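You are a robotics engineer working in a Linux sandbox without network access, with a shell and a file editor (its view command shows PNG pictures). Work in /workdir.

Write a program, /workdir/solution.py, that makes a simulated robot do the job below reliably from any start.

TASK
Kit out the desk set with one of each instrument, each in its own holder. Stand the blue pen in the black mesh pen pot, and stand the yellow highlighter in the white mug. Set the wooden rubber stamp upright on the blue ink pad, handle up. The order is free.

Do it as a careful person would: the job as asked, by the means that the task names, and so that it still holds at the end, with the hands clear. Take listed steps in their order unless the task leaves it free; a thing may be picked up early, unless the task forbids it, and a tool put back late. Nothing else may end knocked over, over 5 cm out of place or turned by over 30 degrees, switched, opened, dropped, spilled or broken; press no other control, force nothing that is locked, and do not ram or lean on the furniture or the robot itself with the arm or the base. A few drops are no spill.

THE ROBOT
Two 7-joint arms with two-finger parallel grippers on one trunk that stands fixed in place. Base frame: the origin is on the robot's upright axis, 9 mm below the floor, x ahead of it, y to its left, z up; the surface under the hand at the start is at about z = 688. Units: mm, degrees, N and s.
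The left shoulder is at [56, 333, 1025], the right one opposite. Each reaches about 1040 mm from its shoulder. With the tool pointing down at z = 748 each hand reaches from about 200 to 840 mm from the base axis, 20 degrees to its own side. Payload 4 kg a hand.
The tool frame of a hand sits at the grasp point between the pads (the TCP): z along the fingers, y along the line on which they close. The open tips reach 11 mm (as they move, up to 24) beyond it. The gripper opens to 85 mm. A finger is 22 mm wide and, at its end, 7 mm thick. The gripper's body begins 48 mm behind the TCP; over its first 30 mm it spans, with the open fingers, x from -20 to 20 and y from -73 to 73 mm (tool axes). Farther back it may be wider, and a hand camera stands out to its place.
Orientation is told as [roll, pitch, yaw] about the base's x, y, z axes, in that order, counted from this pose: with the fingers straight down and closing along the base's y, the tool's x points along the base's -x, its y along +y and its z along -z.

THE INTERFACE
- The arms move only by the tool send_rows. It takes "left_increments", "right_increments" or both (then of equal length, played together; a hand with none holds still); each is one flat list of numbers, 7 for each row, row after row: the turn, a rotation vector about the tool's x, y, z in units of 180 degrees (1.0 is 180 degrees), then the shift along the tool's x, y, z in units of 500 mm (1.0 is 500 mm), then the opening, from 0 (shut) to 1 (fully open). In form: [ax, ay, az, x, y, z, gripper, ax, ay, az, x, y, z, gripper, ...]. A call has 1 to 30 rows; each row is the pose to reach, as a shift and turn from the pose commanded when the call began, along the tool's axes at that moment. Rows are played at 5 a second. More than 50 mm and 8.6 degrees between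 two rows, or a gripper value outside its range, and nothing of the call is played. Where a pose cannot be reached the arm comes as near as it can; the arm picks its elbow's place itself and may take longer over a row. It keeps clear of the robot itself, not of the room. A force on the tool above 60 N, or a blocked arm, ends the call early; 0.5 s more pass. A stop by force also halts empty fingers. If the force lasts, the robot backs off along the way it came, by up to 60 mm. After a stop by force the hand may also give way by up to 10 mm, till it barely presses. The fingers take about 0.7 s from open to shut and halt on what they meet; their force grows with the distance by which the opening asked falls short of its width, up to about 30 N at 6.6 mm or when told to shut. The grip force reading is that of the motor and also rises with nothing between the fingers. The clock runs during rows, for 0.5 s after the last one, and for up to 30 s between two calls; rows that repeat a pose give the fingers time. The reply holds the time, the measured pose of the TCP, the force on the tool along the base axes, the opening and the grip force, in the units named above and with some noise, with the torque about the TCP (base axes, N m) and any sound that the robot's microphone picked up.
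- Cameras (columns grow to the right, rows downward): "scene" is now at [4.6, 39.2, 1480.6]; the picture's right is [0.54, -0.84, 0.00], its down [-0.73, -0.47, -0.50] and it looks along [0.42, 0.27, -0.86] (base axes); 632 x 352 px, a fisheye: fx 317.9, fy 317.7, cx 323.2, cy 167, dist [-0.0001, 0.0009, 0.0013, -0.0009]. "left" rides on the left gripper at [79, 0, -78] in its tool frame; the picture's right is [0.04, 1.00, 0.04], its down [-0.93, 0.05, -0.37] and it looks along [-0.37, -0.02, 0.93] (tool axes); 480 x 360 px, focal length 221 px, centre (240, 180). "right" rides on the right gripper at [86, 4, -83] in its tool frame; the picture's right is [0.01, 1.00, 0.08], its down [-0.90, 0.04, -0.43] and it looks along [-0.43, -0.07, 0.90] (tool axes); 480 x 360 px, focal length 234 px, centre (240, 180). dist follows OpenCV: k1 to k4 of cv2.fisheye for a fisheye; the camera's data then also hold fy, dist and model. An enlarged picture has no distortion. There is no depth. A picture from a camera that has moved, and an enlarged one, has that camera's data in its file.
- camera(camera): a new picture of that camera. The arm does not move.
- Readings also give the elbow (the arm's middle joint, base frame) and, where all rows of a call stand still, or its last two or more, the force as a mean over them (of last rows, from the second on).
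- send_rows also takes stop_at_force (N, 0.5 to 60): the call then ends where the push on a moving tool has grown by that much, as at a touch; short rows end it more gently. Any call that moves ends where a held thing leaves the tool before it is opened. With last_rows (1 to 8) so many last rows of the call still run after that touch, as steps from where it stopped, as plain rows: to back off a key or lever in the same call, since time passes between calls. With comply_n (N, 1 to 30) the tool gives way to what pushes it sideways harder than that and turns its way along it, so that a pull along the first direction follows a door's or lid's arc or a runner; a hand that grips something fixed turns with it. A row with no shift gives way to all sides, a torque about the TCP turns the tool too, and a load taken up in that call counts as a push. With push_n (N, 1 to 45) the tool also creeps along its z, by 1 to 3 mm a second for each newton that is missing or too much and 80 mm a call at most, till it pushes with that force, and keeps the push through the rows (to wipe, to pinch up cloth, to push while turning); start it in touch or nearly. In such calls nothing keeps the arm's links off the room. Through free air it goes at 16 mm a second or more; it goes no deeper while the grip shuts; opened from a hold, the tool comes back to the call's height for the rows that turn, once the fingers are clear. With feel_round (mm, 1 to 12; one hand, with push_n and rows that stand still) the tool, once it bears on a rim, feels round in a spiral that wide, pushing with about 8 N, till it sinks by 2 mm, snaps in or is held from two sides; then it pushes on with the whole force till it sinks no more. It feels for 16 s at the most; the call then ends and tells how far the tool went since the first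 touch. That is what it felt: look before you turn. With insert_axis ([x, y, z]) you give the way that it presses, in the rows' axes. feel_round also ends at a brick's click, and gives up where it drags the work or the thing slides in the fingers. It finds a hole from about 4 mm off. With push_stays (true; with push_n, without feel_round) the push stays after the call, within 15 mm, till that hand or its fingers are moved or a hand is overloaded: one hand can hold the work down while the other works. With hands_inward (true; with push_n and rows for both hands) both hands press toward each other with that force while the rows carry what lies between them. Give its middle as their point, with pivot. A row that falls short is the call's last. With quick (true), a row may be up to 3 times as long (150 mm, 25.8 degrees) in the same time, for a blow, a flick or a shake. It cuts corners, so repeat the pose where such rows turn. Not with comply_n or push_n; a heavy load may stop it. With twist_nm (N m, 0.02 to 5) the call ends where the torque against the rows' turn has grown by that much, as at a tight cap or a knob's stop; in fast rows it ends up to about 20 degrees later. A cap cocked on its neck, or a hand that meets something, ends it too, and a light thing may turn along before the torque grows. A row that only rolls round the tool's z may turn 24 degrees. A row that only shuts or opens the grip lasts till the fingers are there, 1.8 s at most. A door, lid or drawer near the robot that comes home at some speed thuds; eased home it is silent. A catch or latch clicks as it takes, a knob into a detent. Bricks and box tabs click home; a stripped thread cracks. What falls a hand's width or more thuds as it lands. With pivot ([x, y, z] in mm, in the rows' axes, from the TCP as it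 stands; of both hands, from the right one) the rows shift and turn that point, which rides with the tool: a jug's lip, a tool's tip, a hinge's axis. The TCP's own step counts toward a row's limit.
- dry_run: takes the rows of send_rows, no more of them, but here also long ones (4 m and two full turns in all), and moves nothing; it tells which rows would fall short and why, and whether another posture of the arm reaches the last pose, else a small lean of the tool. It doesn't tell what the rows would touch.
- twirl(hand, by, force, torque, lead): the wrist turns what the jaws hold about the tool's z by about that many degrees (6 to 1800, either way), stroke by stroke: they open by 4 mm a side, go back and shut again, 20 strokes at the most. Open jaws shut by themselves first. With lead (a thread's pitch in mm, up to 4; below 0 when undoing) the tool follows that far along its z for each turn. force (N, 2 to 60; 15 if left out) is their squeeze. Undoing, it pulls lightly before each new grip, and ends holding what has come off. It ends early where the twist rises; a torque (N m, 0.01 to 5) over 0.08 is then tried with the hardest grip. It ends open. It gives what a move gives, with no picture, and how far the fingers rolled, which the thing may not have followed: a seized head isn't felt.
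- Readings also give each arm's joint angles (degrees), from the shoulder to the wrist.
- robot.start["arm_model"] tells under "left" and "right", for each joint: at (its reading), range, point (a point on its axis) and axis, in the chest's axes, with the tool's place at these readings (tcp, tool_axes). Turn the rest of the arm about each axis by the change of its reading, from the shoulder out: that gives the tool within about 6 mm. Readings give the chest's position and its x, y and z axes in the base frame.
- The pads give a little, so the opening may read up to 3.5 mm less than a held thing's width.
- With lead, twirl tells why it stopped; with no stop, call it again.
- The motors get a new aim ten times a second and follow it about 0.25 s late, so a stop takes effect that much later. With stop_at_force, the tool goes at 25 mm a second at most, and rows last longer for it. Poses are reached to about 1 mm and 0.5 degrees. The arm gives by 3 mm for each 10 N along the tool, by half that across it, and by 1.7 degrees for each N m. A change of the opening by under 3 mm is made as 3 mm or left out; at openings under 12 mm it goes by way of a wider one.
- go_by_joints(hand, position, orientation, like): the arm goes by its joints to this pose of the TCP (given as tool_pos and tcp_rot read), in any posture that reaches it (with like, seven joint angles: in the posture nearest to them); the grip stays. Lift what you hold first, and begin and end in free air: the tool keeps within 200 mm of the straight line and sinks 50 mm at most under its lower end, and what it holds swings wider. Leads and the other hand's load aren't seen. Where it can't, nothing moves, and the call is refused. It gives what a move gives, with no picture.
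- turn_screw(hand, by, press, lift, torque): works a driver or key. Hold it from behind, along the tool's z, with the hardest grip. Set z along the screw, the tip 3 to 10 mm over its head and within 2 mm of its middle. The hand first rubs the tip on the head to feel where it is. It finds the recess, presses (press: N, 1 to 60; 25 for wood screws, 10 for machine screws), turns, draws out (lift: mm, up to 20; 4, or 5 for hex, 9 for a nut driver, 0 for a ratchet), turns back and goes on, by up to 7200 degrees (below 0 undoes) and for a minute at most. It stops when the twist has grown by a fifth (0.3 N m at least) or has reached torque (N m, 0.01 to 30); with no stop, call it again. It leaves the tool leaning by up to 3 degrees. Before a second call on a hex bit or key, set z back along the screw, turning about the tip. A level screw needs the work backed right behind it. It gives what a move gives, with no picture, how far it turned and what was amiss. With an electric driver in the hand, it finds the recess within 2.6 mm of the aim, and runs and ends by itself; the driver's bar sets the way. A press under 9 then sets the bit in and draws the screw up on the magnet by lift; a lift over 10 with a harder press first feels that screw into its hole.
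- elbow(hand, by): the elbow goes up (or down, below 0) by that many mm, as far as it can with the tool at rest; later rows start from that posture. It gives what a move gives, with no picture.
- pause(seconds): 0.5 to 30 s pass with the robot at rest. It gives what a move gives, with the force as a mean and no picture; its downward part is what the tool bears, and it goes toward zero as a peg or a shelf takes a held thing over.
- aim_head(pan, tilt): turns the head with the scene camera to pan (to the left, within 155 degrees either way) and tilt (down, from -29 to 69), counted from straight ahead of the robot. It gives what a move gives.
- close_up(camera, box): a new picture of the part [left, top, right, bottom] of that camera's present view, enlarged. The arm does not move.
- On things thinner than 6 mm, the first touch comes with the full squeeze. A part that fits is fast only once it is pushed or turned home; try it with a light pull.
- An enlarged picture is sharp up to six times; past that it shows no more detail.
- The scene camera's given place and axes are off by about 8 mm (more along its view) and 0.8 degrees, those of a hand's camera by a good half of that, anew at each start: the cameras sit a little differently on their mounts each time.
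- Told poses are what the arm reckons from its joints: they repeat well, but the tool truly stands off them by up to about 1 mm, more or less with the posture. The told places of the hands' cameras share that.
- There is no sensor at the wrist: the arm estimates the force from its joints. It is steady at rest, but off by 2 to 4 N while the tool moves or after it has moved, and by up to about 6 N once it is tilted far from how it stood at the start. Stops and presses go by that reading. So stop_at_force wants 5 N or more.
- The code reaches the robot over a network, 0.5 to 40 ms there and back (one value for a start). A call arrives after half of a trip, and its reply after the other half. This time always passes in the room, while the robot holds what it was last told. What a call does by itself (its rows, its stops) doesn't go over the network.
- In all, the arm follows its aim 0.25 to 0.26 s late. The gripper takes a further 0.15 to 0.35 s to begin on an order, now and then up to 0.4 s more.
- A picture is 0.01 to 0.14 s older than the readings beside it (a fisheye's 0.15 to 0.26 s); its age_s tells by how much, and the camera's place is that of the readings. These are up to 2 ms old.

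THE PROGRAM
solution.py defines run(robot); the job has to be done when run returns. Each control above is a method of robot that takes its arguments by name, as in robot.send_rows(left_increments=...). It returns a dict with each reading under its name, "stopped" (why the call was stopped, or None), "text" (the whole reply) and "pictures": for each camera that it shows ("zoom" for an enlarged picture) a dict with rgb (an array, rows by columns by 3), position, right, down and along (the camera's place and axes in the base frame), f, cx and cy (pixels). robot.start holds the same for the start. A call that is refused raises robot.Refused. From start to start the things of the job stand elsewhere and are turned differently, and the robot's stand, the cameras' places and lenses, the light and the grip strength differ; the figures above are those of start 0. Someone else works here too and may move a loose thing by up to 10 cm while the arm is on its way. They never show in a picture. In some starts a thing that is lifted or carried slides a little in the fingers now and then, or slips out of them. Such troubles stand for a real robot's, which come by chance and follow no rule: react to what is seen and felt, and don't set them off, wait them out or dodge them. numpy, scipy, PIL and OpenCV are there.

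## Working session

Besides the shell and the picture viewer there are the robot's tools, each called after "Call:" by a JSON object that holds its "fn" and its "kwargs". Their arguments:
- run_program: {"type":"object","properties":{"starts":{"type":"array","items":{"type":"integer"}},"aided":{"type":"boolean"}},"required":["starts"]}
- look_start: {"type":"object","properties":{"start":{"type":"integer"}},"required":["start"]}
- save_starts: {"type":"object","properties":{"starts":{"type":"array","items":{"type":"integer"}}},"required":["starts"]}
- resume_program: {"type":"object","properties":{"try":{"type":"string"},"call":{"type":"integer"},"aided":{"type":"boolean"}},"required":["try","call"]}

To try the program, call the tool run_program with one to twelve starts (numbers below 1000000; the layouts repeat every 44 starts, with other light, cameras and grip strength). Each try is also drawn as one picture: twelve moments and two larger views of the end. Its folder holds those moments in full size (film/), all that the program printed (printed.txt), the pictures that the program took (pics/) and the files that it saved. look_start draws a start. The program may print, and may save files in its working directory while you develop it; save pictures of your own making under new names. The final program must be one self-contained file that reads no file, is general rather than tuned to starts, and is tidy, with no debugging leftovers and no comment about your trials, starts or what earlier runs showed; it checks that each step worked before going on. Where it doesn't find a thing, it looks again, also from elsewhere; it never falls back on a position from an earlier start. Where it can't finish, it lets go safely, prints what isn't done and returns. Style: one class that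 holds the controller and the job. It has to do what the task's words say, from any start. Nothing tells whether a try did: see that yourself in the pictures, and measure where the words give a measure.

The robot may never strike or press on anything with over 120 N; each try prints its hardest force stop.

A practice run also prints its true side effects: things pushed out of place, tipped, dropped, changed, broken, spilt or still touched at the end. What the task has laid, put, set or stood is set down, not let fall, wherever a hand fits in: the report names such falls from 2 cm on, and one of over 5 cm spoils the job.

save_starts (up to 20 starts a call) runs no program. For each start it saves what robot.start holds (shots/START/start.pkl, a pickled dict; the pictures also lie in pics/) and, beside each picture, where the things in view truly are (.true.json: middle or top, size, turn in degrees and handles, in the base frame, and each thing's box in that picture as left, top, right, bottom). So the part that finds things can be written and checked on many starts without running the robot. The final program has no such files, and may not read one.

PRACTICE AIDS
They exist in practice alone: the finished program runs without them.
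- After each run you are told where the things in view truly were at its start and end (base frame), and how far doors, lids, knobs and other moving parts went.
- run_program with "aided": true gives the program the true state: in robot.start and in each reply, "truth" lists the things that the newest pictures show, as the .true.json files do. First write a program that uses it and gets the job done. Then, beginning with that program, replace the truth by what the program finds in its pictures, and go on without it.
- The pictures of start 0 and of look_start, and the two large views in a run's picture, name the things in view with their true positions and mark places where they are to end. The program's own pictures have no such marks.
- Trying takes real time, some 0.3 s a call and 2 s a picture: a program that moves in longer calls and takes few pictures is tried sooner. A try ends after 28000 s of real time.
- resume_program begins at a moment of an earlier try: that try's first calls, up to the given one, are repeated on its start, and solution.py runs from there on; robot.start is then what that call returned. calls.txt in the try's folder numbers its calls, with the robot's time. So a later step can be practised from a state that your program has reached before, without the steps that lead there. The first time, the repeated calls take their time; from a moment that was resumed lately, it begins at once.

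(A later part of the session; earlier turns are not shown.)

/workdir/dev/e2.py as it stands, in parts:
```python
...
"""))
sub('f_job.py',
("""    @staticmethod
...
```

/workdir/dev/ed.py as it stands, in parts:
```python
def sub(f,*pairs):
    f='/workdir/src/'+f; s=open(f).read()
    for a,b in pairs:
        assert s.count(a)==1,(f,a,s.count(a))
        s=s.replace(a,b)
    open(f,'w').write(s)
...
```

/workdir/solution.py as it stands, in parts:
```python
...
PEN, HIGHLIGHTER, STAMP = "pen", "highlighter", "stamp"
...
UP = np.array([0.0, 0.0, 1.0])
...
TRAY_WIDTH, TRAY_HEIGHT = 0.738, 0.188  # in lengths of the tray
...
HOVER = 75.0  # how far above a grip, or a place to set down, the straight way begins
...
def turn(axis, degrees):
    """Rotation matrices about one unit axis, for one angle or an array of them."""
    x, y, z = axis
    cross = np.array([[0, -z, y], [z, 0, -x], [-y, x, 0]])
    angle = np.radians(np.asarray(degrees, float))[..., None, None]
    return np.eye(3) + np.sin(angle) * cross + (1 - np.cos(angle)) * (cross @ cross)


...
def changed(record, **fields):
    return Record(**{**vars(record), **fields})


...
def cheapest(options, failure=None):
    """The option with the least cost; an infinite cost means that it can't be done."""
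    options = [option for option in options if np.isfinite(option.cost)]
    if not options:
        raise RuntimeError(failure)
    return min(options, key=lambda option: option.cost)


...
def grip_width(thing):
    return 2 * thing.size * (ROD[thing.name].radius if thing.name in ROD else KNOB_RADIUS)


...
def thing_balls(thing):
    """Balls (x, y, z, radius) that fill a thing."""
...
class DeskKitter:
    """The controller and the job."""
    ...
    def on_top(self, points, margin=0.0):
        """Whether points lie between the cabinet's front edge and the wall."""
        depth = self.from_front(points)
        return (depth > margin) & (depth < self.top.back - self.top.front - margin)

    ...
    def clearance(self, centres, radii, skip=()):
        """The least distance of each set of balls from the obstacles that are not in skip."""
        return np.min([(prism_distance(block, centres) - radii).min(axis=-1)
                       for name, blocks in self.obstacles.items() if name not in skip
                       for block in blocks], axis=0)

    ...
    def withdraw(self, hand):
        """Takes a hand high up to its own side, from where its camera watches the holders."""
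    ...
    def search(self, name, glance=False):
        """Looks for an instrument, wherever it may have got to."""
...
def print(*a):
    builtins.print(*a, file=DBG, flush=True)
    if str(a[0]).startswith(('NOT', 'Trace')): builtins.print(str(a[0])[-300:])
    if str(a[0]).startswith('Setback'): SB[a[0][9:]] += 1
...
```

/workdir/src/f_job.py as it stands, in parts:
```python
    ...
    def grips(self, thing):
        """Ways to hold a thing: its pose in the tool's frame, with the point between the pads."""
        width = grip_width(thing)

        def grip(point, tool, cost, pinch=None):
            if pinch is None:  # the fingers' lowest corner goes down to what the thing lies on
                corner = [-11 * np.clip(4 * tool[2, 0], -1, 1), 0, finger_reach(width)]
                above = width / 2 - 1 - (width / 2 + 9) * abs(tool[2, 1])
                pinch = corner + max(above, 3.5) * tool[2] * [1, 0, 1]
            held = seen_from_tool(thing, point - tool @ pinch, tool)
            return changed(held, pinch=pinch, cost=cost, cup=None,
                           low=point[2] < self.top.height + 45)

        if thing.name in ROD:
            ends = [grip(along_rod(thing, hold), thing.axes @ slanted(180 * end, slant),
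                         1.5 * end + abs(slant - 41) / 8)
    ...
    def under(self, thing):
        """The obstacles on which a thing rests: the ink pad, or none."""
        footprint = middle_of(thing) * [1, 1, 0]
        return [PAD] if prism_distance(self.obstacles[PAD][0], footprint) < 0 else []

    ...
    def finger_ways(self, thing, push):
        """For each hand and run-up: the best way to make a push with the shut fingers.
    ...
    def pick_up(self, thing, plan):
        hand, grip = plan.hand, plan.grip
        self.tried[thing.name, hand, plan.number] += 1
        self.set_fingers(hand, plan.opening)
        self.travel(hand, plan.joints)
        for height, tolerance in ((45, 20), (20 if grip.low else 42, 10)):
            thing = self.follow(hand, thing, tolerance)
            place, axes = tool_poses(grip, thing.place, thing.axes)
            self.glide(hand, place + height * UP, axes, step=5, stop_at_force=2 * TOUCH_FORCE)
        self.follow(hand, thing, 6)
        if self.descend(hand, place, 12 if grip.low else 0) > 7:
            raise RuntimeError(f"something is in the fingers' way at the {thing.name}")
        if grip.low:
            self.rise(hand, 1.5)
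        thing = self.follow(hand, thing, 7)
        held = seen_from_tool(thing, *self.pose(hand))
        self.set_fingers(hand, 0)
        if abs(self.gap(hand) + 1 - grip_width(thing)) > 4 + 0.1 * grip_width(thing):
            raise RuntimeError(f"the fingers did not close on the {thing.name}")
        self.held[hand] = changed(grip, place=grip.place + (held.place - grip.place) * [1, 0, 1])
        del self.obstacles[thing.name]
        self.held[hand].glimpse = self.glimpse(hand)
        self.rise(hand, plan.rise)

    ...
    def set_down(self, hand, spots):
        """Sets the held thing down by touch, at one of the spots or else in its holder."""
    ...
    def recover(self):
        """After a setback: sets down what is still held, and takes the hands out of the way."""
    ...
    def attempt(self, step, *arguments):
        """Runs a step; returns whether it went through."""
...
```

```bash
cd /workdir && python3 dev/chk.py 030; python3 dev/drops.py 030_start39 030_start83 030_start127; for s in 39 83; do grep -E "highl|Setback|descend|pick_up|let_go|!!!" runs/030_start$s/dbg.txt | grep -v follow | cut -c1-200 | sed -n 6,22p; echo; done; grep -v -E "follow\(|find_cup|inspect" runs/030_start127/dbg.txt | cut -c1-190; grep -B6 -A4 "no clear" runs/030_start43/dbg.txt | cut -c1-200
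```

```text
030_start127 pen -16 t81 z3 hig -19 t90 z7 stamp 2 t0 F4 moved {'pen pot': 3, 'ink pad': 20} hold err 7 NONE 2 aside 2 nudge 0 ref 2 done 3
030_start39 pen -14 t76 z3 hig -21 t87 z6 stamp 1 t0 F3 moved {} hold err 5 NONE 0 aside 1 nudge 0 ref 2 done 3
030_start43 pen -15 t77 z3 hig -19 t76 z7 stamp 3 t0 F5 moved {} hold err 2 NONE 0 aside 0 nudge 0 ref 0 done 3
030_start83 pen -13 t78 z3 hig -20 t76 z7 stamp 3 t0 F4 moved {} hold err 4 NONE 0 aside 1 nudge 0 ref 2 done 3
030_start39 rHhp F 41.7
   hig g16 go_b h110 hand[555. 112.] end[549. 195.   8.] d83
030_start83 rhhp F 34.0
030_start127 rHhprHh F 25.4
   hig g16 go_b h155 hand[ 516. -364.] end[ 508. -306.   19.] d59
   hig g17 go_b h147 hand[468.  82.] end[531.  86.   8.] d63
#186 t174 plan(0.9s) highlighter left cost 72.8 gripcost 38.0 pitch -90 open 27 aside True q [67. 71.  0. 31. 11. 75. 15.]
#198 t196 descend(0.0s) -1.3 F [-0.5, 0.7, 0.4] True
#203 t201 pick_up(0.2s) gap 16.0 of 16.3 held [-13.7   0.   20. ]
#209 t202 inspect_hold(0.2s) gap 16.0 held [-13.7   0.   20. ] pitch -90.0 highlighter [ 396.7 -298.9  773.8] yaw 95 zz 1.00 sz 122 m 0.90 ERR [-0.3  3.1  0.8] dyaw 0 tilt 2
Setback: the highlighter has slipped from the fingers
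#226 t229 find_loose(0.1s) highlighter [549.8 195.2 698.6] yaw 177 zz 1.00 sz 122 m 0.93 ERR [0.8 0.2 0.6] dyaw -0 tilt 108
#226 t229 plan(2.2s) highlighter right cost 39.5 gripcost 2.4 pitch 56 open 38 aside False q [ 63.  58.   0.  71.  46.  46. -98.]
#238 t255 descend(0.0s) -2.7 F [0.5, 0.8, 1.3] True
#243 t260 pick_up(0.2s) gap 17.3 of 16.3 held [32.5  0.  42.3]
#249 t261 inspect_hold(0.2s) gap 17.3 held [32.5  0.  42.3] pitch 56.0 highlighter [548.9 193.1 773.4] yaw 177 zz 1.00 sz 122 m 0.93 ERR [-0.1 -0.9  1.4] dyaw -1 tilt 108
#261 t277 inspect_hold(0.2s) gap 16.6 held [30.5  0.2 46.3] pitch 51.3 highlighter [ 591.7 -125.4  885.3] yaw -59 zz 0.11 sz 122 m 0.91 ERR [0.7 0.6 0.3] dyaw -4 tilt 91
#272 t281 inspect_hold(0.1s) gap 16.6 held [30.5  0.2 46.3] pitch 51.3 highlighter [ 589.3 -121.7  868.7] yaw -60 zz 0.20 sz 122 m 0.91 ERR [ 0.3  1.3 -0.3] dyaw -2 tilt 93
#280 t292 descend(0.0s) 2.8 F [1.3, 0.0, 1.3] True
#282 t296 let_go(0.0s) 
#287 t297 find_at_cup(0.7s) highlighter [ 597.6 -129.5  759.6] yaw -58 zz 0.27 sz 122 m 0.90 ERR [ 2.6 -0.5 -1.4] dyaw -4 tilt 93['scene', 'right', 'left']
#301 t328 descend(0.0s) -2.5 F [-0.5, 0.1, 1.0] True
#306 t333 pick_up(0.2s) gap 12.2 of 9.3 held [30.3 -0.  53.1]

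#187 t183 plan(0.9s) highlighter left cost 70.6 gripcost 38.0 pitch -90 open 27 aside True q [67. 71.  0. 31. 11. 75. 15.]
#199 t204 descend(0.0s) -0.8 F [0.5, 1.4, 0.4] True
#204 t210 pick_up(0.2s) gap 15.9 of 16.4 held [-13.2   0.   20.5]
#210 t211 inspect_hold(0.2s) gap 15.9 held [-13.2   0.   20.5] pitch -90.0 highlighter [ 396.9 -298.3  772.6] yaw 95 zz 1.00 sz 122 m 0.92 ERR [-0.1  3.7 -0.4] dyaw 0 tilt 0
#221 t220 inspect_hold(0.2s) gap 15.9 held [-13.2   0.   20.5] pitch -90.0 highlighter [575.2 105.9 772.4] yaw 180 zz 1.00 sz 122 m 0.92 ERR [-3.8 -0.1 -0.6] dyaw -0 tilt 0
#228 t223 inspect_hold(0.2s) gap 15.9 held [-13.2   0.   20.5] pitch -90.0 highlighter [576.2 105.9 754.5] yaw -180 zz 1.00 sz 122 m 0.92 ERR [-3.8 -0.1 -0.5] dyaw 0 tilt 0
#231 t231 descend(0.0s) 0.2 F [-0.1, 0.6, -1.3] True
#233 t235 let_go(0.0s) 
#243 t249 find_loose(0.1s) highlighter [579.7 104.8 697.5] yaw 180 zz 1.00 sz 122 m 0.93 ERR [-0.3 -0.2 -0.5] dyaw -0 tilt 0
#243 t249 plan(2.9s) highlighter right cost 28.9 gripcost 2.4 pitch 42 open 38 aside False q [ 62.  54.   0.  97. -92. -41.  41.]
#253 t272 descend(0.0s) -1.2 F [-1.1, -1.3, 1.4] True
#258 t278 pick_up(0.2s) gap 16.8 of 16.4 held [26.  -0.  53.4]
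#264 t279 inspect_hold(0.3s) gap 16.8 held [26.2  0.4 52.8] pitch 41.8 highlighter [579.6 104.4 772.8] yaw 179 zz 1.00 sz 122 m 0.92 ERR [-0.4  0.4 -0.2] dyaw 0 tilt 0
#275 t293 inspect_hold(0.3s) gap 16.8 held [26.6  0.4 53.4] pitch 42.5 highlighter [ 599.2 -121.4  884.4] yaw -30 zz 0.20 sz 122 m 0.90 ERR [ 0.2 -0.4 -0.6] dyaw -1 tilt 78
#287 t297 inspect_hold(0.3s) gap 16.8 held [26.7 -0.1 53.6] pitch 42.4 highlighter [ 600.6 -121.4  867.9] yaw -31 zz 0.19 sz 122 m 0.91 ERR [ 0.6 -0.4 -0.1] dyaw -1 tilt 79
#295 t308 descend(0.0s) 1.0 F [1.7, -0.5, 1.2] True
#297 t312 let_go(0.0s) 

   posture off [-12.1   0.5 -12.7  -0.2   0.7   0.2  -0.2] [ -2.    0.3 -38.6  84.1  21.   88.4  32.5]
#124 t110 find_loose(0.8s) stamp [676.   95.5 727.7] yaw 73 zz 1.00 sz 69 m 0.87 ERR [ 0.  -1.5  1.7] dyaw 180 tilt 0
#124 t110 find_loose(0.3s) highlighter [ 397.1 -300.6  701.2] yaw 95 zz 1.00 sz 121 m 0.91 ERR [0.1 1.4 3.2] dyaw 0 tilt 0
#124 t110 find_loose(0.3s) pen [354.6 223.1 697.8] yaw 98 zz 1.00 sz 137 m 0.82 ERR [-1.4  0.1  3.8] dyaw -1 tilt 0
#124 t110 survey(16.1s) {'height': np.float64(693.1068782776213), 'yaw': np.float64(6.5), 'front': np.float64(328.0), 'back': np.float64(752.0)} tray [ 545.3 -191.9  693.1] 319 m 0.41 clutte
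#124 t110 plan(0.6s) stamp right cost 19.4 gripcost 1.7 pitch 20 open 50 aside False q [ 40.  61.   0.  49.  15.  55. 133.]
Setback: the stamp is no longer where it was
#148 t150 find_loose(0.7s) stamp [674.4  96.2 727.7] yaw 74 zz 1.00 sz 69 m 0.84 ERR [-1.6 -0.8  1.7] dyaw -179 tilt 0
#148 t150 plan(0.6s) stamp right cost 19.4 gripcost 1.7 pitch 20 open 50 aside False q [ 38.  59.   0.  55.  10.  49. 152.]
#160 t169 descend(0.0s) 0.2 F [0.4, -1.5, 1.3] False
#164 t173 pick_up(0.3s) gap 28.3 of 27.7 held [22.8 -0.  55.2]
#186 t189 follow_holder(0.1s) True ink pad [ 585.  -252.5  709.2] yaw 95 zz 1.00 sz 91 m 0.80 ERR [-1.   0.5  3.2] dyaw -2 tilt None
#198 t194 follow_holder(0.1s) True ink pad [ 584.9 -252.6  709.2] yaw 95 zz 1.00 sz 91 m 0.79 ERR [-1.1  0.4  3.2] dyaw -2 tilt None
#201 t201 descend(0.0s) -1.4 F [-1.4, -1.6, 2.3] True
#203 t206 let_go(0.0s) 
#208 t207 find_on_pad(0.2s) stamp [ 580.2 -255.3  745.4] yaw 96 zz 1.00 sz 69 m 0.79 ERR [-1.8 -0.3  3.4] dyaw -0 tilt 0['scene', 'left', 'right']
#212 t215 plan(0.8s) highlighter left cost 73.1 gripcost 38.0 pitch -90 open 27 aside True q [67. 71.  0. 31. 11. 75. 15.]
Setback: the highlighter is no longer where it was
#236 t250 find_loose(0.2s) highlighter [ 401.5 -379.8  701.2] yaw 95 zz 1.00 sz 121 m 0.91 ERR [-1.5  1.2  3.2] dyaw -0 tilt 0
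#236 t250 plan(1.5s) highlighter right cost 27.3 gripcost 0.9 pitch 42 open 38 aside False q [-43.  54.   0.  96. 148. -72. -21.]
#247 t277 descend(0.0s) -5.3 F [-0.4, -1.6, 3.5] True
#252 t282 pick_up(0.2s) gap 16.1 of 16.2 held [29.2  0.  51.3]
   #259 go_by_joints STOP stopped (right hand): the held thing left the tool; the commanded pose is now the measured one
Setback: the highlighter has slipped from the fingers
   posture off [23.1 -0.7 22.7  0.5  0.6 -0.1 -0.4] [-26.6   0.    0.1  97.  -36.6  80.1  67. ]
#288 t343 find_loose(0.1s) highlighter [ 505.8 -306.   712. ] yaw 149 zz 1.00 sz 121 m 0.93 ERR [-2.2  0.   3. ] dyaw -1 tilt 108
#288 t343 plan(0.8s) highlighter right cost 52.8 gripcost 30.0 pitch 90 open 38 aside True q [  4.  36.   0. 107.   0.  37. -35.]
#298 t364 descend(0.0s) -9.1 F [-0.3, -0.9, 1.0] True
   !!! moved ink pad [-14.  13.   0.] 12
#303 t369 pick_up(0.2s) gap 16.9 of 16.2 held [10.4  0.   9. ]
#331 t391 descend(0.0s) 4.1 F [0.8, -1.2, 2.2] True
#333 t395 let_go(0.0s) 
#338 t407 plan(1.3s) pen right cost 22.2 gripcost 0.0 pitch 49 open 31 aside False q [ 41.  47.   0. 107.  91. -33. -42.]
#348 t429 descend(0.0s) -4.8 F [-0.5, -1.2, 1.4] True
#353 t434 pick_up(0.2s) gap 11.7 of 9.3 held [31.7 -0.  50.8]
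#378 t451 follow_holder(0.0s) True 
#390 t456 follow_holder(0.0s) True 
   !!! moved pen pot [ 1. -2.  0.] -2
#393 t466 descend(0.0s) -3.8 F [0.4, 0.5, 0.4] True
#395 t470 let_go(0.0s) 
#400 t471 follow_holder(0.0s) True 
#400 t471 find_at_cup(0.8s) pen [ 496.4 -136.6  764.4] yaw 109 zz 0.27 sz 137 m 0.83 ERR [-1.6 -1.6  0.4] dyaw -2 tilt 81['scene', 'left', 'right']
#409 t482 find_on_pad(0.2s) NONE['scene', 'left', 'right']
#429 t518 find_loose(0.6s) stamp [ 565.4 -237.8  745.6] yaw 111 zz 1.00 sz 69 m 0.84 ERR [-1.6  0.2  3.6] dyaw -0 tilt 0
#429 t518 find_on_pad(0.2s) NONE['right', 'right', 'left', 'left']
#434 t520 follow_holder(0.0s) True 
#434 t520 find_at_cup(0.8s) pen [ 496.2 -136.4  764.9] yaw 109 zz 0.26 sz 137 m 0.85 ERR [-1.8 -1.4  0.9] dyaw -2 tilt 81['scene', 'left', 'right']
#434 t520 plan(0.8s) stamp right cost 12.3 gripcost 0.0 pitch -0 open 50 aside False q [10. 39.  0. 89.  0. 52. 65.]
#445 t537 descend(0.0s) -0.1 F [-0.6, 0.1, 1.9] False
#449 t541 pick_up(0.3s) gap 29.1 of 27.7 held [ 0.9  0.  59.6]
#467 t547 follow_holder(0.1s) True ink pad [ 568.1 -233.2  709.2] yaw 108 zz 1.00 sz 91 m 0.75 ERR [-1.9  0.8  3.2] dyaw -1 tilt None
#486 t554 follow_holder(0.1s) True ink pad [ 568.1 -233.2  709.2] yaw 108 zz 1.00 sz 91 m 0.72 ERR [-1.9  0.8  3.2] dyaw -1 tilt None
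#498 t558 follow_holder(0.1s) True ink pad [ 568.3 -233.3  709.2] yaw 108 zz 1.00 sz 91 m 0.70 ERR [-1.7  0.7  3.2] dyaw -1 tilt None
#501 t565 descend(0.0s) 0.6 F [-1.7, -0.9, 3.2] True
#503 t569 let_go(0.0s) 
#508 t570 find_on_pad(0.2s) stamp [ 566.9 -234.   747.6] yaw 109 zz 1.00 sz 69 m 0.76 ERR [-1.1  0.   5.6] dyaw -1 tilt 0['scene', 'left', 'right']
#517 t579 find_loose(0.2s) highlighter [490.6  98.2 701.2] yaw -179 zz 1.00 sz 121 m 0.89 ERR [-1.4  0.2  3.2] dyaw 0 tilt 108
#517 t579 plan(3.3s) highlighter right cost 29.6 gripcost 2.4 pitch 42 open 38 aside False q [ 71.  51.   0. 107. -92. -44.  31.]
#527 t604 descend(0.0s) -5.0 F [0.7, 1.5, 1.6] True
#532 t609 pick_up(0.2s) gap 16.9 of 16.2 held [28.1 -0.  50.9]
   #540 go_by_joints STOP stopped (right hand): the held thing left the tool; the commanded pose is now the measured one
Setback: the highlighter has slipped from the fingers
#553 t635 find_loose(0.2s) highlighter [529.2  85.8 701.2] yaw 149 zz 1.00 sz 121 m 0.88 ERR [-1.8 -0.2  3.2] dyaw -0 tilt 90
#553 t635 plan(2.9s) highlighter right cost 29.4 gripcost 1.5 pitch 49 open 38 aside False q [  65.   60.    0.   70.   46.   64. -123.]
#565 t664 descend(0.0s) -4.8 F [0.7, 0.4, 2.9] True
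#570 t669 pick_up(0.3s) gap 16.9 of 16.2 held [31.3 -0.  46.6]
#591 t682 follow_holder(0.0s) True 
#603 t687 follow_holder(0.0s) True 
#606 t697 descend(0.0s) -0.2 F [1.4, -1.6, 3.7] True
#608 t701 let_go(0.0s) 
#613 t702 follow_holder(0.0s) True 
#613 t702 find_at_cup(1.0s) highlighter [577.1 -94.1 762.3] yaw 105 zz 0.21 sz 121 m 0.87 ERR [-1.9 -1.1  0.3] dyaw -2 tilt 90['scene', 'left', 'right']
#623 t717 find_on_pad(0.2s) stamp [ 565.8 -233.9  749.5] yaw 110 zz 1.00 sz 69 m 0.80 ERR [-2.2  0.1  7.5] dyaw -0 tilt 0['scene', 'left', 'right']
#628 t718 follow_holder(0.0s) True 
#628 t718 find_at_cup(0.8s) highlighter [576.7 -93.8 766.2] yaw 105 zz 0.23 sz 121 m 0.85 ERR [-2.3 -0.8  4.2] dyaw -2 tilt 90['scene', 'right', 'left']
#633 t721 follow_holder(0.0s) True 
#633 t721 find_at_cup(0.8s) pen [ 495.7 -136.5  765.3] yaw 110 zz 0.26 sz 137 m 0.87 ERR [-2.3 -1.5  1.3] dyaw -1 tilt 81['scene', 'left', 'right']
Done: stamp to the ink pad
Done: highlighter to the mug
Done: pen to the pen pot
calls 633 time 720.6
#137 t151 follow(0.0s) stamp [759.9 220.  724.4] yaw 150 zz 1.00 sz 72 m 0.92 ERR [-0.1  1.  -1.6] dyaw -1 tilt 0
#139 t152 follow(0.0s) stamp [759.7 220.  724.4] yaw 150 zz 1.00 sz 72 m 0.93 ERR [-0.3  1.  -1.6] dyaw -1 tilt 0
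#141 t157 descend(0.0s) 0.5 F [0.9, 1.9, 1.8] False
#142 t157 follow(0.0s) stamp [759.  220.6 724.4] yaw 150 zz 1.00 sz 72 m 0.90 ERR [-1.   1.6 -1.6] dyaw -1 tilt 0
#145 t162 pick_up(0.3s) gap 29.5 of 28.9 held [21.2 -0.  58.9]
#151 t163 inspect_hold(0.2s) gap 29.5 held [21.2 -0.  58.9] pitch 20.0 stamp [760.3 220.4 799.5] yaw 151 zz 1.00 sz 72 m 0.91 ERR [-0.7  0.4 -1.5] dyaw -0 tilt 0
Setback: there is no clear way for the arm
#158 t167 inspect_hold(0.1s) gap 29.5 held [21.2 -0.  58.9] pitch 20.0 stamp [760.3 220.4 799.5] yaw 151 zz 1.00 sz 72 m 0.91 ERR [-0.7  0.4 -1.5] dyaw -0 tilt 0
#167 t176 inspect_hold(0.2s) gap 29.5 held [21.2 -0.  58.9] pitch 20.0 stamp [543.1 184.1 799.4] yaw 60 zz 1.00 sz 72 m 0.91 ERR [ 0.1  1.1 -1.6] dyaw 0 tilt 0
#174 t179 inspect_hold(0.2s) gap 29.5 held [21.2 -0.  58.9] pitch 20.0 stamp [543.5 184.4 781.6] yaw 60 zz 1.00 sz 72 m 0.91 ERR [ 0.5  0.4 -1.4] dyaw -0 tilt 0
#177 t187 descend(0.0s) 0.0 F [0.6, 0.7, 2.6] True
```

```bash
cd /workdir/dev && python3 - <<'E'
from ed import *
sub('f_job.py',
('''        """Ways to hold a thing: its pose in the tool's frame, with the point between the pads."""
        width = grip_width(thing)
''','''        """Ways to hold a thing: its pose in the tool's frame, with the point between the pads.

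        A low grip is made by touch. On the ink pad, where the fingers could catch the rim of its
        tin, only the thin pen is taken that way.
        """
        width, feel = grip_width(thing), thing.name == PEN or not self.under(thing)
'''),
('''low=point[2] < self.top.height + 45)''','''by_touch=feel and point[2] < self.top.height + 45)'''),
('(20 if grip.low else 42, 10)','(20 if grip.by_touch else 42, 10)'),
('12 if grip.low else 0','12 if grip.by_touch else 0'),
('        if grip.low:','        if grip.by_touch:'))
E
cat > zz_flush.py <<'E'

_survey = DeskKitter.survey
def _sab(K):
    _survey(K)
    rng = np.random.default_rng(int(abs(K.robot.start['pictures']['left']['position'][0]) * 1000))
    name = (HIGHLIGHTER, HIGHLIGHTER, PEN)[rng.integers(3)]; T = K.things['tray']; th = K.things[name]; w = grip_width(th)
    for _ in range(200):
        a = rng.choice([0, 90, 180, 270]); R = T.axes @ turn(UP, a); out = R[:, 0]
        h = T.size * np.array([.5, TRAY_WIDTH / 2])[::1 if a % 180 == 0 else -1]
        p = T.place + out * (h[0] + 62) + R[:, 1] * rng.uniform(-1, 1) * (h[1] - 60); p[2] = K.top.height + w / 2
        b = thing_balls(changed(th, place=p, axes=R @ turn(UP, 90)))
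        if out[0] < .7 and K.on_top(b[:, :3], 35).all() and K.clearance(b[:, :3], b[:, 3], ['cabinet', name]) > 48: break
    else: print('NOT sabotaged'); return
    K.berths = lambda held, spots: (np.array([p, p]), np.array([R @ turn(UP, 90), R @ turn(UP, 270)]), np.zeros(2), HOVER)
    ok = False
    for _ in range(4):
        try:
            plan = K.plan(K.things[name]); K.pick_up(K.things[name], plan); K.set_down(plan.hand, [p]); K.withdraw(plan.hand); ok = True
        except RuntimeError as e: print('sab', e); K.recover()
        K.search(name, True)
        if ok: break
    del K.berths
    t = K.things[name]; d = (t.place - T.place) @ out - h[0]
    def pn(t):
        for k in range(0, 30, 2):
            o = K.finger_ways(t, Record(way=-out, point=t.place, stroke=d - w + 9 - k, key=0))
            if any(np.isfinite(x.cost) for x in o): return cheapest(o)
        raise RuntimeError('no sabotage')
    K.plan_nudge = pn
    K.attempt(K.nudge, t); del K.plan_nudge
    t = K.things[name]; print(f'NOTE sabotaged {name} out {out} gap {(t.place - T.place) @ out - h[0] - w / 2:.0f} skew {np.degrees(np.arcsin(t.axes[:, 0] @ out)):.0f} call {len(K.robot.log)}')
DeskKitter.survey = _sab
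E
cd /workdir; cat src/[a-z]_*.py dev/zz_flush.py > solution.py; python3 -c "import solution"; rm -rf __pycache__; awk 'length>100' src/[a-y]_*.py
```

```text
(no output)
```

Call:
{"fn": "run_program", "kwargs": {"starts": [120,122,126,129,130,136,138,140], "aided": true}}

```text
start 120: the program ran to its end; ended at 4665 s after 3485 calls; force stops 1, the hardest at 65 N; side effects: stamp tipped; mug tipped; pen pot was pushed out of place; mug was pushed out of place; out tray was pushed out of place; picture: runs/031_start120/film.png
truly, at the start (base frame, mm): pen middle [308.0, 176.0, 789.0], turned 130.0 degrees; pen pot middle [430.0, -155.0, 836.0], turned 98.0 degrees; highlighter middle [415.0, -703.0, 792.0], turned 55.0 degrees; mug middle [536.0, -131.0, 835.0], turned 98.0 degrees; rubber stamp middle [652.0, 86.0, 825.0], turned -72.0 degrees; ink pad top [548.0, -297.0, 802.0], turned 98.0 degrees; ink pad middle [511.0, -302.0, 796.0], turned 98.0 degrees; out tray middle [501.0, -234.0, 816.0], turned -172.0 degrees; magazine file middle [616.0, -702.0, 940.0], turned -47.0 degrees
truly, at the end (base frame, mm): pen middle [134.0, 185.0, 51.0], turned 55.0 degrees; pen pot middle [416.0, 257.0, 836.0], turned 99.0 degrees; highlighter middle [542.0, 350.0, 796.0], turned 152.0 degrees; mug middle [482.0, 446.0, 817.0], turned 110.0 degrees; rubber stamp middle [356.0, 438.0, 800.0], turned -91.0 degrees; ink pad top [562.0, 214.0, 802.0], turned 118.0 degrees; surface cleaner trigger middle [434.0, 683.0, 1023.0], turned to -0.0 degrees (shut 0.0, open 20.0); surface cleaner middle [451.0, 648.0, 927.0], turned -64.0 degrees; sponge middle [339.0, 522.0, 801.0]
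truly, parts that move: surface cleaner trigger turns from 0 (shut) to 20 (open) degrees: -0 at the start, -0 to -0 on the way, -0 at the end; right stationery cupboard door turns from 0 (shut) to 108 (open) degrees: 0 at the start, 0 to 0 on the way, 0 at the end; middle stationery cupboard door turns from 0 (shut) to 108 (open) degrees: 0 at the start, 0 to 0 on the way, 0 at the end; left stationery cupboard door turns from 0 (shut) to 108 (open) degrees: 0 at the start, 0 to 0 on the way, 0 at the end
NOTE sabotaged highlighter out [-0.1  1.   0. ] gap -6 skew 0 call 201
NOT DONE: stamp to the ink pad
NOT DONE: highlighter to the mug
NOT DONE: pen to the pen pot
{"something is in the fingers' way at the highlighter": 13, 'the pen is no longer where it was': 2, 'the pen is nowhere to be seen': 4, 'the ink pad is not to be seen': 2, 'the stamp does not go down into its place': 1, 'the fingers did not close on the stamp': 4, 'the stamp is no longer where it was': 11, 'the highlighter is no longer where it was': 9, 'the mug is not to be seen': 1, "something is in the fingers' way at the stamp": 2, 'the stamp is nowhere to be seen': 2}

start 122: the program ran to its end; ended at 695 s after 532 calls; force stops 0; side effects: none; picture: runs/031_start122/film.png
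truly, at the start (base frame, mm): pen middle [635.0, 185.0, 782.0], turned -94.0 degrees; pen pot middle [512.0, -51.0, 834.0], turned 82.0 degrees; highlighter middle [306.0, -543.0, 787.0], turned -89.0 degrees; mug middle [635.0, -59.0, 835.0], turned 82.0 degrees; rubber stamp middle [437.0, 280.0, 819.0], turned -166.0 degrees; ink pad top [591.0, -242.0, 798.0], turned 82.0 degrees; out tray middle [565.0, -160.0, 813.0], turned 172.0 degrees; ink pad middle [554.0, -237.0, 791.0], turned 82.0 degrees
truly, at the end (base frame, mm): pen middle [538.0, -32.0, 860.0], turned -141.0 degrees; pen pot middle [514.0, -44.0, 834.0], turned 81.0 degrees; highlighter middle [633.0, -93.0, 857.0], turned -89.0 degrees; mug middle [636.0, -53.0, 835.0], turned 81.0 degrees; rubber stamp middle [588.0, -234.0, 839.0], turned 81.0 degrees; ink pad top [591.0, -236.0, 798.0], turned 81.0 degrees; surface cleaner trigger middle [450.0, 591.0, 1019.0], turned to -0.0 degrees (shut 0.0, open 20.0); surface cleaner middle [475.0, 561.0, 922.0], turned -50.0 degrees; sponge middle [395.0, 420.0, 795.0]
truly, parts that move: surface cleaner trigger turns from 0 (shut) to 20 (open) degrees: -0 at the start, -0 to -0 on the way, -0 at the end; right stationery cupboard door turns from 0 (shut) to 108 (open) degrees: 0 at the start, 0 to 0 on the way, 0 at the end; middle stationery cupboard door turns from 0 (shut) to 108 (open) degrees: 0 at the start, 0 to 0 on the way, 0 at the end
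NOTE sabotaged highlighter out [-0.1 -1.   0. ] gap -6 skew 0 call 245

start 126: the program ran to its end; ended at 3778 s after 2740 calls; force stops 0; side effects: pen pot tipped; stamp tipped; mug tipped; mug was pushed out of place; pen pot was pushed out of place; ink pad was pushed out of place; picture: runs/031_start126/film.png
truly, at the start (base frame, mm): pen middle [443.0, 358.0, 753.0], turned 121.0 degrees; pen pot middle [452.0, 110.0, 804.0], turned 89.0 degrees; highlighter middle [589.0, -376.0, 757.0], turned 47.0 degrees; mug middle [568.0, 118.0, 805.0], turned 89.0 degrees; rubber stamp middle [663.0, 272.0, 788.0], turned 38.0 degrees; ink pad top [552.0, -60.0, 765.0], turned 89.0 degrees; ink pad middle [513.0, -59.0, 759.0], turned 89.0 degrees; out tray middle [514.0, 15.0, 782.0], turned 179.0 degrees
truly, at the end (base frame, mm): pen middle [503.0, 156.0, 758.0], turned 85.0 degrees; highlighter middle [755.0, 167.0, 757.0], turned 79.0 degrees; mug middle [467.0, 594.0, 782.0], turned -112.0 degrees; rubber stamp middle [737.0, 412.0, 763.0], turned -91.0 degrees; ink pad top [562.0, 61.0, 765.0], turned -18.0 degrees; magazine file middle [552.0, -630.0, 897.0], turned -76.0 degrees
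truly, parts that move: surface cleaner trigger turns from 0 (shut) to 20 (open) degrees: -0 at the start, -0 to -0 on the way, -0 at the end
NOTE sabotaged highlighter out [-0. -1.  0.] gap -6 skew 1 call 272
NOT DONE: stamp to the ink pad
NOT DONE: highlighter to the mug
NOT DONE: pen to the pen pot
{'the mug is not to be seen': 1, 'the highlighter has slipped from the fingers': 1, 'no hand can get at the highlighter': 16, 'the pen is no longer where it was': 18, 'the pen pot is not to be seen': 1, 'the pen has slipped from the fingers': 1, 'the stamp is nowhere to be seen': 4, 'the pen is nowhere to be seen': 4}

start 129: the program ran to its end; ended at 4727 s after 3337 calls; force stops 0; side effects: pen pot tipped; pen pot was pushed out of place; mug was pushed out of place; out tray was pushed out of place; picture: runs/031_start129/film.png
truly, at the start (base frame, mm): pen middle [390.0, 231.0, 687.0], turned -174.0 degrees; pen pot middle [411.0, 66.0, 729.0], turned 88.0 degrees; highlighter middle [348.0, -273.0, 690.0], turned 166.0 degrees; mug middle [505.0, 71.0, 731.0], turned 88.0 degrees; rubber stamp middle [512.0, 254.0, 718.0], turned 83.0 degrees; ink pad top [488.0, -73.0, 698.0], turned 88.0 degrees; ink pad middle [457.0, -72.0, 693.0], turned 88.0 degrees; out tray middle [459.0, -12.0, 710.0], turned 178.0 degrees
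truly, at the end (base frame, mm): pen middle [489.0, -342.0, 701.0], turned -160.0 degrees; pen pot middle [467.0, -350.0, 720.0], turned 124.0 degrees; highlighter middle [506.0, -96.0, 690.0], turned 169.0 degrees; mug middle [495.0, -233.0, 731.0], turned 140.0 degrees; rubber stamp middle [535.0, -313.0, 722.0], turned 87.0 degrees; ink pad top [529.0, -410.0, 698.0], turned 110.0 degrees; surface cleaner trigger middle [534.0, 631.0, 890.0], turned to -0.0 degrees (shut 0.0, open 20.0)
truly, parts that move: surface cleaner trigger turns from 0 (shut) to 20 (open) degrees: -0 at the start, -0 to -0 on the way, -0 at the end; right stationery cupboard door turns from 0 (shut) to 108 (open) degrees: 0 at the start, 0 to 0 on the way, 0 at the end; middle stationery cupboard door turns from 0 (shut) to 108 (open) degrees: 0 at the start, 0 to 0 on the way, 0 at the end; left stationery cupboard door turns from 0 (shut) to 108 (open) degrees: 0 at the start, 0 to 0 on the way, 0 at the end
NOTE sabotaged highlighter out [-0. -1.  0.] gap -8 skew 0 call 229
NOT DONE: stamp to the ink pad
NOT DONE: highlighter to the mug
NOT DONE: pen to the pen pot
{"something is in the fingers' way at the highlighter": 14, 'the fingers did not close on the highlighter': 2, "something is in the fingers' way at the stamp": 15, 'there is no way to set the stamp down as it is held': 2, 'the mug is not to be seen': 2, 'the highlighter does not go down into its place': 1, 'the stamp does not go down into its place': 1, 'the highlighter has slipped from the fingers': 1, 'no hand can get at the highlighter': 5, 'the pen is no longer where it was': 3, 'the fingers do not meet the top beside the pen': 1, 'the stamp is no longer where it was': 2, 'no hand can get at the pen': 1, 'the pen is nowhere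 to be seen': 1}

start 130: the program ran to its end; ended at 4810 s after 4013 calls; force stops 0; side effects: stamp tipped; mug was pushed out of place; ink pad was pushed out of place; pen pot was pushed out of place; out tray was pushed out of place; mug hangs over the edge; picture: runs/031_start130/film.png
truly, at the start (base frame, mm): pen middle [456.0, 281.0, 760.0], turned -175.0 degrees; pen pot middle [490.0, 83.0, 806.0], turned 93.0 degrees; highlighter middle [454.0, -314.0, 763.0], turned -161.0 degrees; mug middle [602.0, 90.0, 805.0], turned 93.0 degrees; rubber stamp middle [579.0, 292.0, 795.0], turned 78.0 degrees; ink pad top [594.0, -81.0, 773.0], turned 92.0 degrees
truly, at the end (base frame, mm): pen middle [325.0, -181.0, 818.0], turned 36.0 degrees; pen pot middle [324.0, -190.0, 805.0], turned 135.0 degrees; highlighter middle [670.0, -239.0, 763.0], turned -159.0 degrees; mug middle [345.0, -114.0, 805.0], turned 146.0 degrees; rubber stamp middle [433.0, -363.0, 780.0], turned 147.0 degrees; ink pad top [447.0, -170.0, 779.0], turned 151.0 degrees; surface cleaner trigger middle [459.0, 721.0, 987.0], turned to -0.0 degrees (shut 0.0, open 20.0); surface cleaner middle [496.0, 713.0, 894.0], turned -13.0 degrees; magazine file middle [658.0, -630.0, 904.0], turned -64.0 degrees
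truly, parts that move: surface cleaner trigger turns from 0 (shut) to 20 (open) degrees: -0 at the start, -0 to -0 on the way, -0 at the end; middle stationery cupboard door turns from 0 (shut) to 108 (open) degrees: 0 at the start, 0 to 0 on the way, 0 at the end; right stationery cupboard door turns from 0 (shut) to 108 (open) degrees: 0 at the start, 0 to 0 on the way, 0 at the end
NOTE sabotaged highlighter out [ 0. -1.  0.] gap -5 skew 1 call 265
NOT DONE: stamp to the ink pad
NOT DONE: highlighter to the mug
NOT DONE: pen to the pen pot
{"something is in the fingers' way at the highlighter": 4, 'the pen has slipped from the fingers': 2, 'the mug is not to be seen': 1, 'the highlighter has slipped from the fingers': 1, 'the pen is nowhere to be seen': 4, "something is in the fingers' way at the stamp": 3, 'the ink pad is not to be seen': 1, 'the stamp has slipped from the fingers': 1, 'the stamp is no longer where it was': 14, 'the highlighter is nowhere to be seen': 4}

start 136: the program ran to its end; ended at 792 s after 603 calls; force stops 0; side effects: none; picture: runs/031_start136/film.png
truly, at the start (base frame, mm): pen middle [655.0, 304.0, 766.0], turned -28.0 degrees; pen pot middle [604.0, 19.0, 817.0], turned 83.0 degrees; highlighter middle [410.0, -505.0, 769.0], turned 130.0 degrees; mug middle [727.0, 10.0, 811.0], turned 83.0 degrees; rubber stamp middle [840.0, 422.0, 801.0], turned 84.0 degrees; ink pad top [684.0, -171.0, 780.0], turned 83.0 degrees
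truly, at the end (base frame, mm): pen middle [613.0, -8.0, 843.0], turned 108.0 degrees; pen pot middle [607.0, 19.0, 817.0], turned 83.0 degrees; highlighter middle [739.0, -20.0, 831.0], turned -42.0 degrees; mug middle [729.0, 10.0, 811.0], turned 83.0 degrees; rubber stamp middle [685.0, -172.0, 821.0], turned 82.0 degrees; ink pad top [686.0, -171.0, 780.0], turned 83.0 degrees; surface cleaner trigger middle [650.0, 670.0, 997.0], turned to -0.0 degrees (shut 0.0, open 20.0); surface cleaner middle [643.0, 632.0, 902.0], turned -101.0 degrees; magazine file middle [595.0, -695.0, 915.0], turned -108.0 degrees
truly, parts that move: surface cleaner trigger turns from 0 (shut) to 20 (open) degrees: -0 at the start, -0 to -0 on the way, -0 at the end; middle stationery cupboard door turns from 0 (shut) to 108 (open) degrees: 0 at the start, 0 to 0 on the way, 0 at the end; right stationery cupboard door turns from 0 (shut) to 108 (open) degrees: 0 at the start, 0 to 0 on the way, 0 at the end
NOTE sabotaged pen out [-1.   0.1  0. ] gap -1 skew -0 call 228
{'the highlighter has slipped from the fingers': 2}

start 138: the program ran to its end; ended at 1355 s after 1005 calls; force stops 0; side effects: out tray was pushed out of place; mug was pushed out of place; ink pad was pushed out of place; picture: runs/031_start138/film.png
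truly, at the start (base frame, mm): pen middle [468.0, 173.0, 694.0], turned -166.0 degrees; pen pot middle [497.0, -21.0, 739.0], turned 91.0 degrees; highlighter middle [453.0, -355.0, 697.0], turned -173.0 degrees; mug middle [597.0, -16.0, 736.0], turned 93.0 degrees; rubber stamp middle [613.0, 190.0, 726.0], turned 86.0 degrees; ink pad top [585.0, -171.0, 706.0], turned 90.0 degrees; sponge middle [521.0, 319.0, 705.0]
truly, at the end (base frame, mm): pen middle [662.0, -128.0, 762.0], turned -147.0 degrees; pen pot middle [641.0, -138.0, 739.0], turned 50.0 degrees; highlighter middle [775.0, -467.0, 697.0], turned -95.0 degrees; mug middle [736.0, -166.0, 736.0], turned 69.0 degrees; rubber stamp middle [665.0, -244.0, 743.0], turned 78.0 degrees; ink pad top [666.0, -244.0, 706.0], turned 66.0 degrees
truly, parts that move: surface cleaner trigger turns from 0 (shut) to 20 (open) degrees: -0 at the start, -0 to -0 on the way, -0 at the end; right stationery cupboard door turns from 0 (shut) to 108 (open) degrees: 0 at the start, 0 to 0 on the way, 0 at the end; middle stationery cupboard door turns from 0 (shut) to 108 (open) degrees: 0 at the start, 0 to 0 on the way, 0 at the end; left stationery cupboard door turns from 0 (shut) to 108 (open) degrees: 0 at the start, 0 to 0 on the way, 0 at the end
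NOTE sabotaged highlighter out [-0. -1.  0.] gap -5 skew -1 call 223
NOT DONE: highlighter to the mug
{'there is no way to set the highlighter down as it is held': 1, 'stopped (right hand): the arm was blocked; the commanded pose is now the measured one': 1, 'no hand can get at the highlighter': 23, "something is in the fingers' way at the stamp": 6}

start 140: the program ran to its end; ended at 5288 s after 4626 calls; force stops 0; side effects: stamp tipped; mug was pushed out of place; out tray was pushed out of place; ink pad was pushed out of place; highlighter was dropped, not set down; picture: runs/031_start140/film.png
truly, at the start (base frame, mm): pen middle [422.0, 311.0, 682.0], turned 171.0 degrees; pen pot middle [453.0, 147.0, 727.0], turned 93.0 degrees; highlighter middle [431.0, -192.0, 686.0], turned 172.0 degrees; mug middle [557.0, 155.0, 725.0], turned 95.0 degrees; rubber stamp middle [576.0, 338.0, 714.0], turned 87.0 degrees; ink pad top [550.0, -5.0, 695.0], turned 92.0 degrees
truly, at the end (base frame, mm): pen middle [452.0, -1.0, 750.0], turned -139.0 degrees; pen pot middle [431.0, -15.0, 727.0], turned 94.0 degrees; highlighter middle [606.0, -362.0, 685.0], turned -56.0 degrees; mug middle [504.0, -22.0, 725.0], turned 117.0 degrees; rubber stamp middle [367.0, -138.0, 698.0], turned 2.0 degrees; ink pad top [458.0, -118.0, 695.0], turned 71.0 degrees; surface cleaner trigger middle [494.0, 676.0, 889.0], turned to -0.0 degrees (shut 0.0, open 20.0)
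truly, parts that move: surface cleaner trigger turns from 0 (shut) to 20 (open) degrees: -0 at the start, -0 to -0 on the way, -0 at the end; right stationery cupboard door turns from 0 (shut) to 108 (open) degrees: 0 at the start, 0 to 0 on the way, 0 at the end; middle stationery cupboard door turns from 0 (shut) to 108 (open) degrees: 0 at the start, 0 to 0 on the way, 0 at the end
NOTE sabotaged highlighter out [ 0. -1.  0.] gap -6 skew 0 call 222
NOT DONE: stamp to the ink pad
NOT DONE: highlighter to the mug
{"something is in the fingers' way at the highlighter": 7, 'the fingers did not close on the highlighter': 2, 'the stamp does not go down into its place': 12, 'the stamp is no longer where it was': 11, "something is in the fingers' way at the stamp": 1, 'the mug is not to be seen': 4, 'the highlighter does not go down into its place': 3, 'the pen is no longer where it was': 1, 'the pen pot is not to be seen': 2, 'the highlighter has slipped from the fingers': 1}
```

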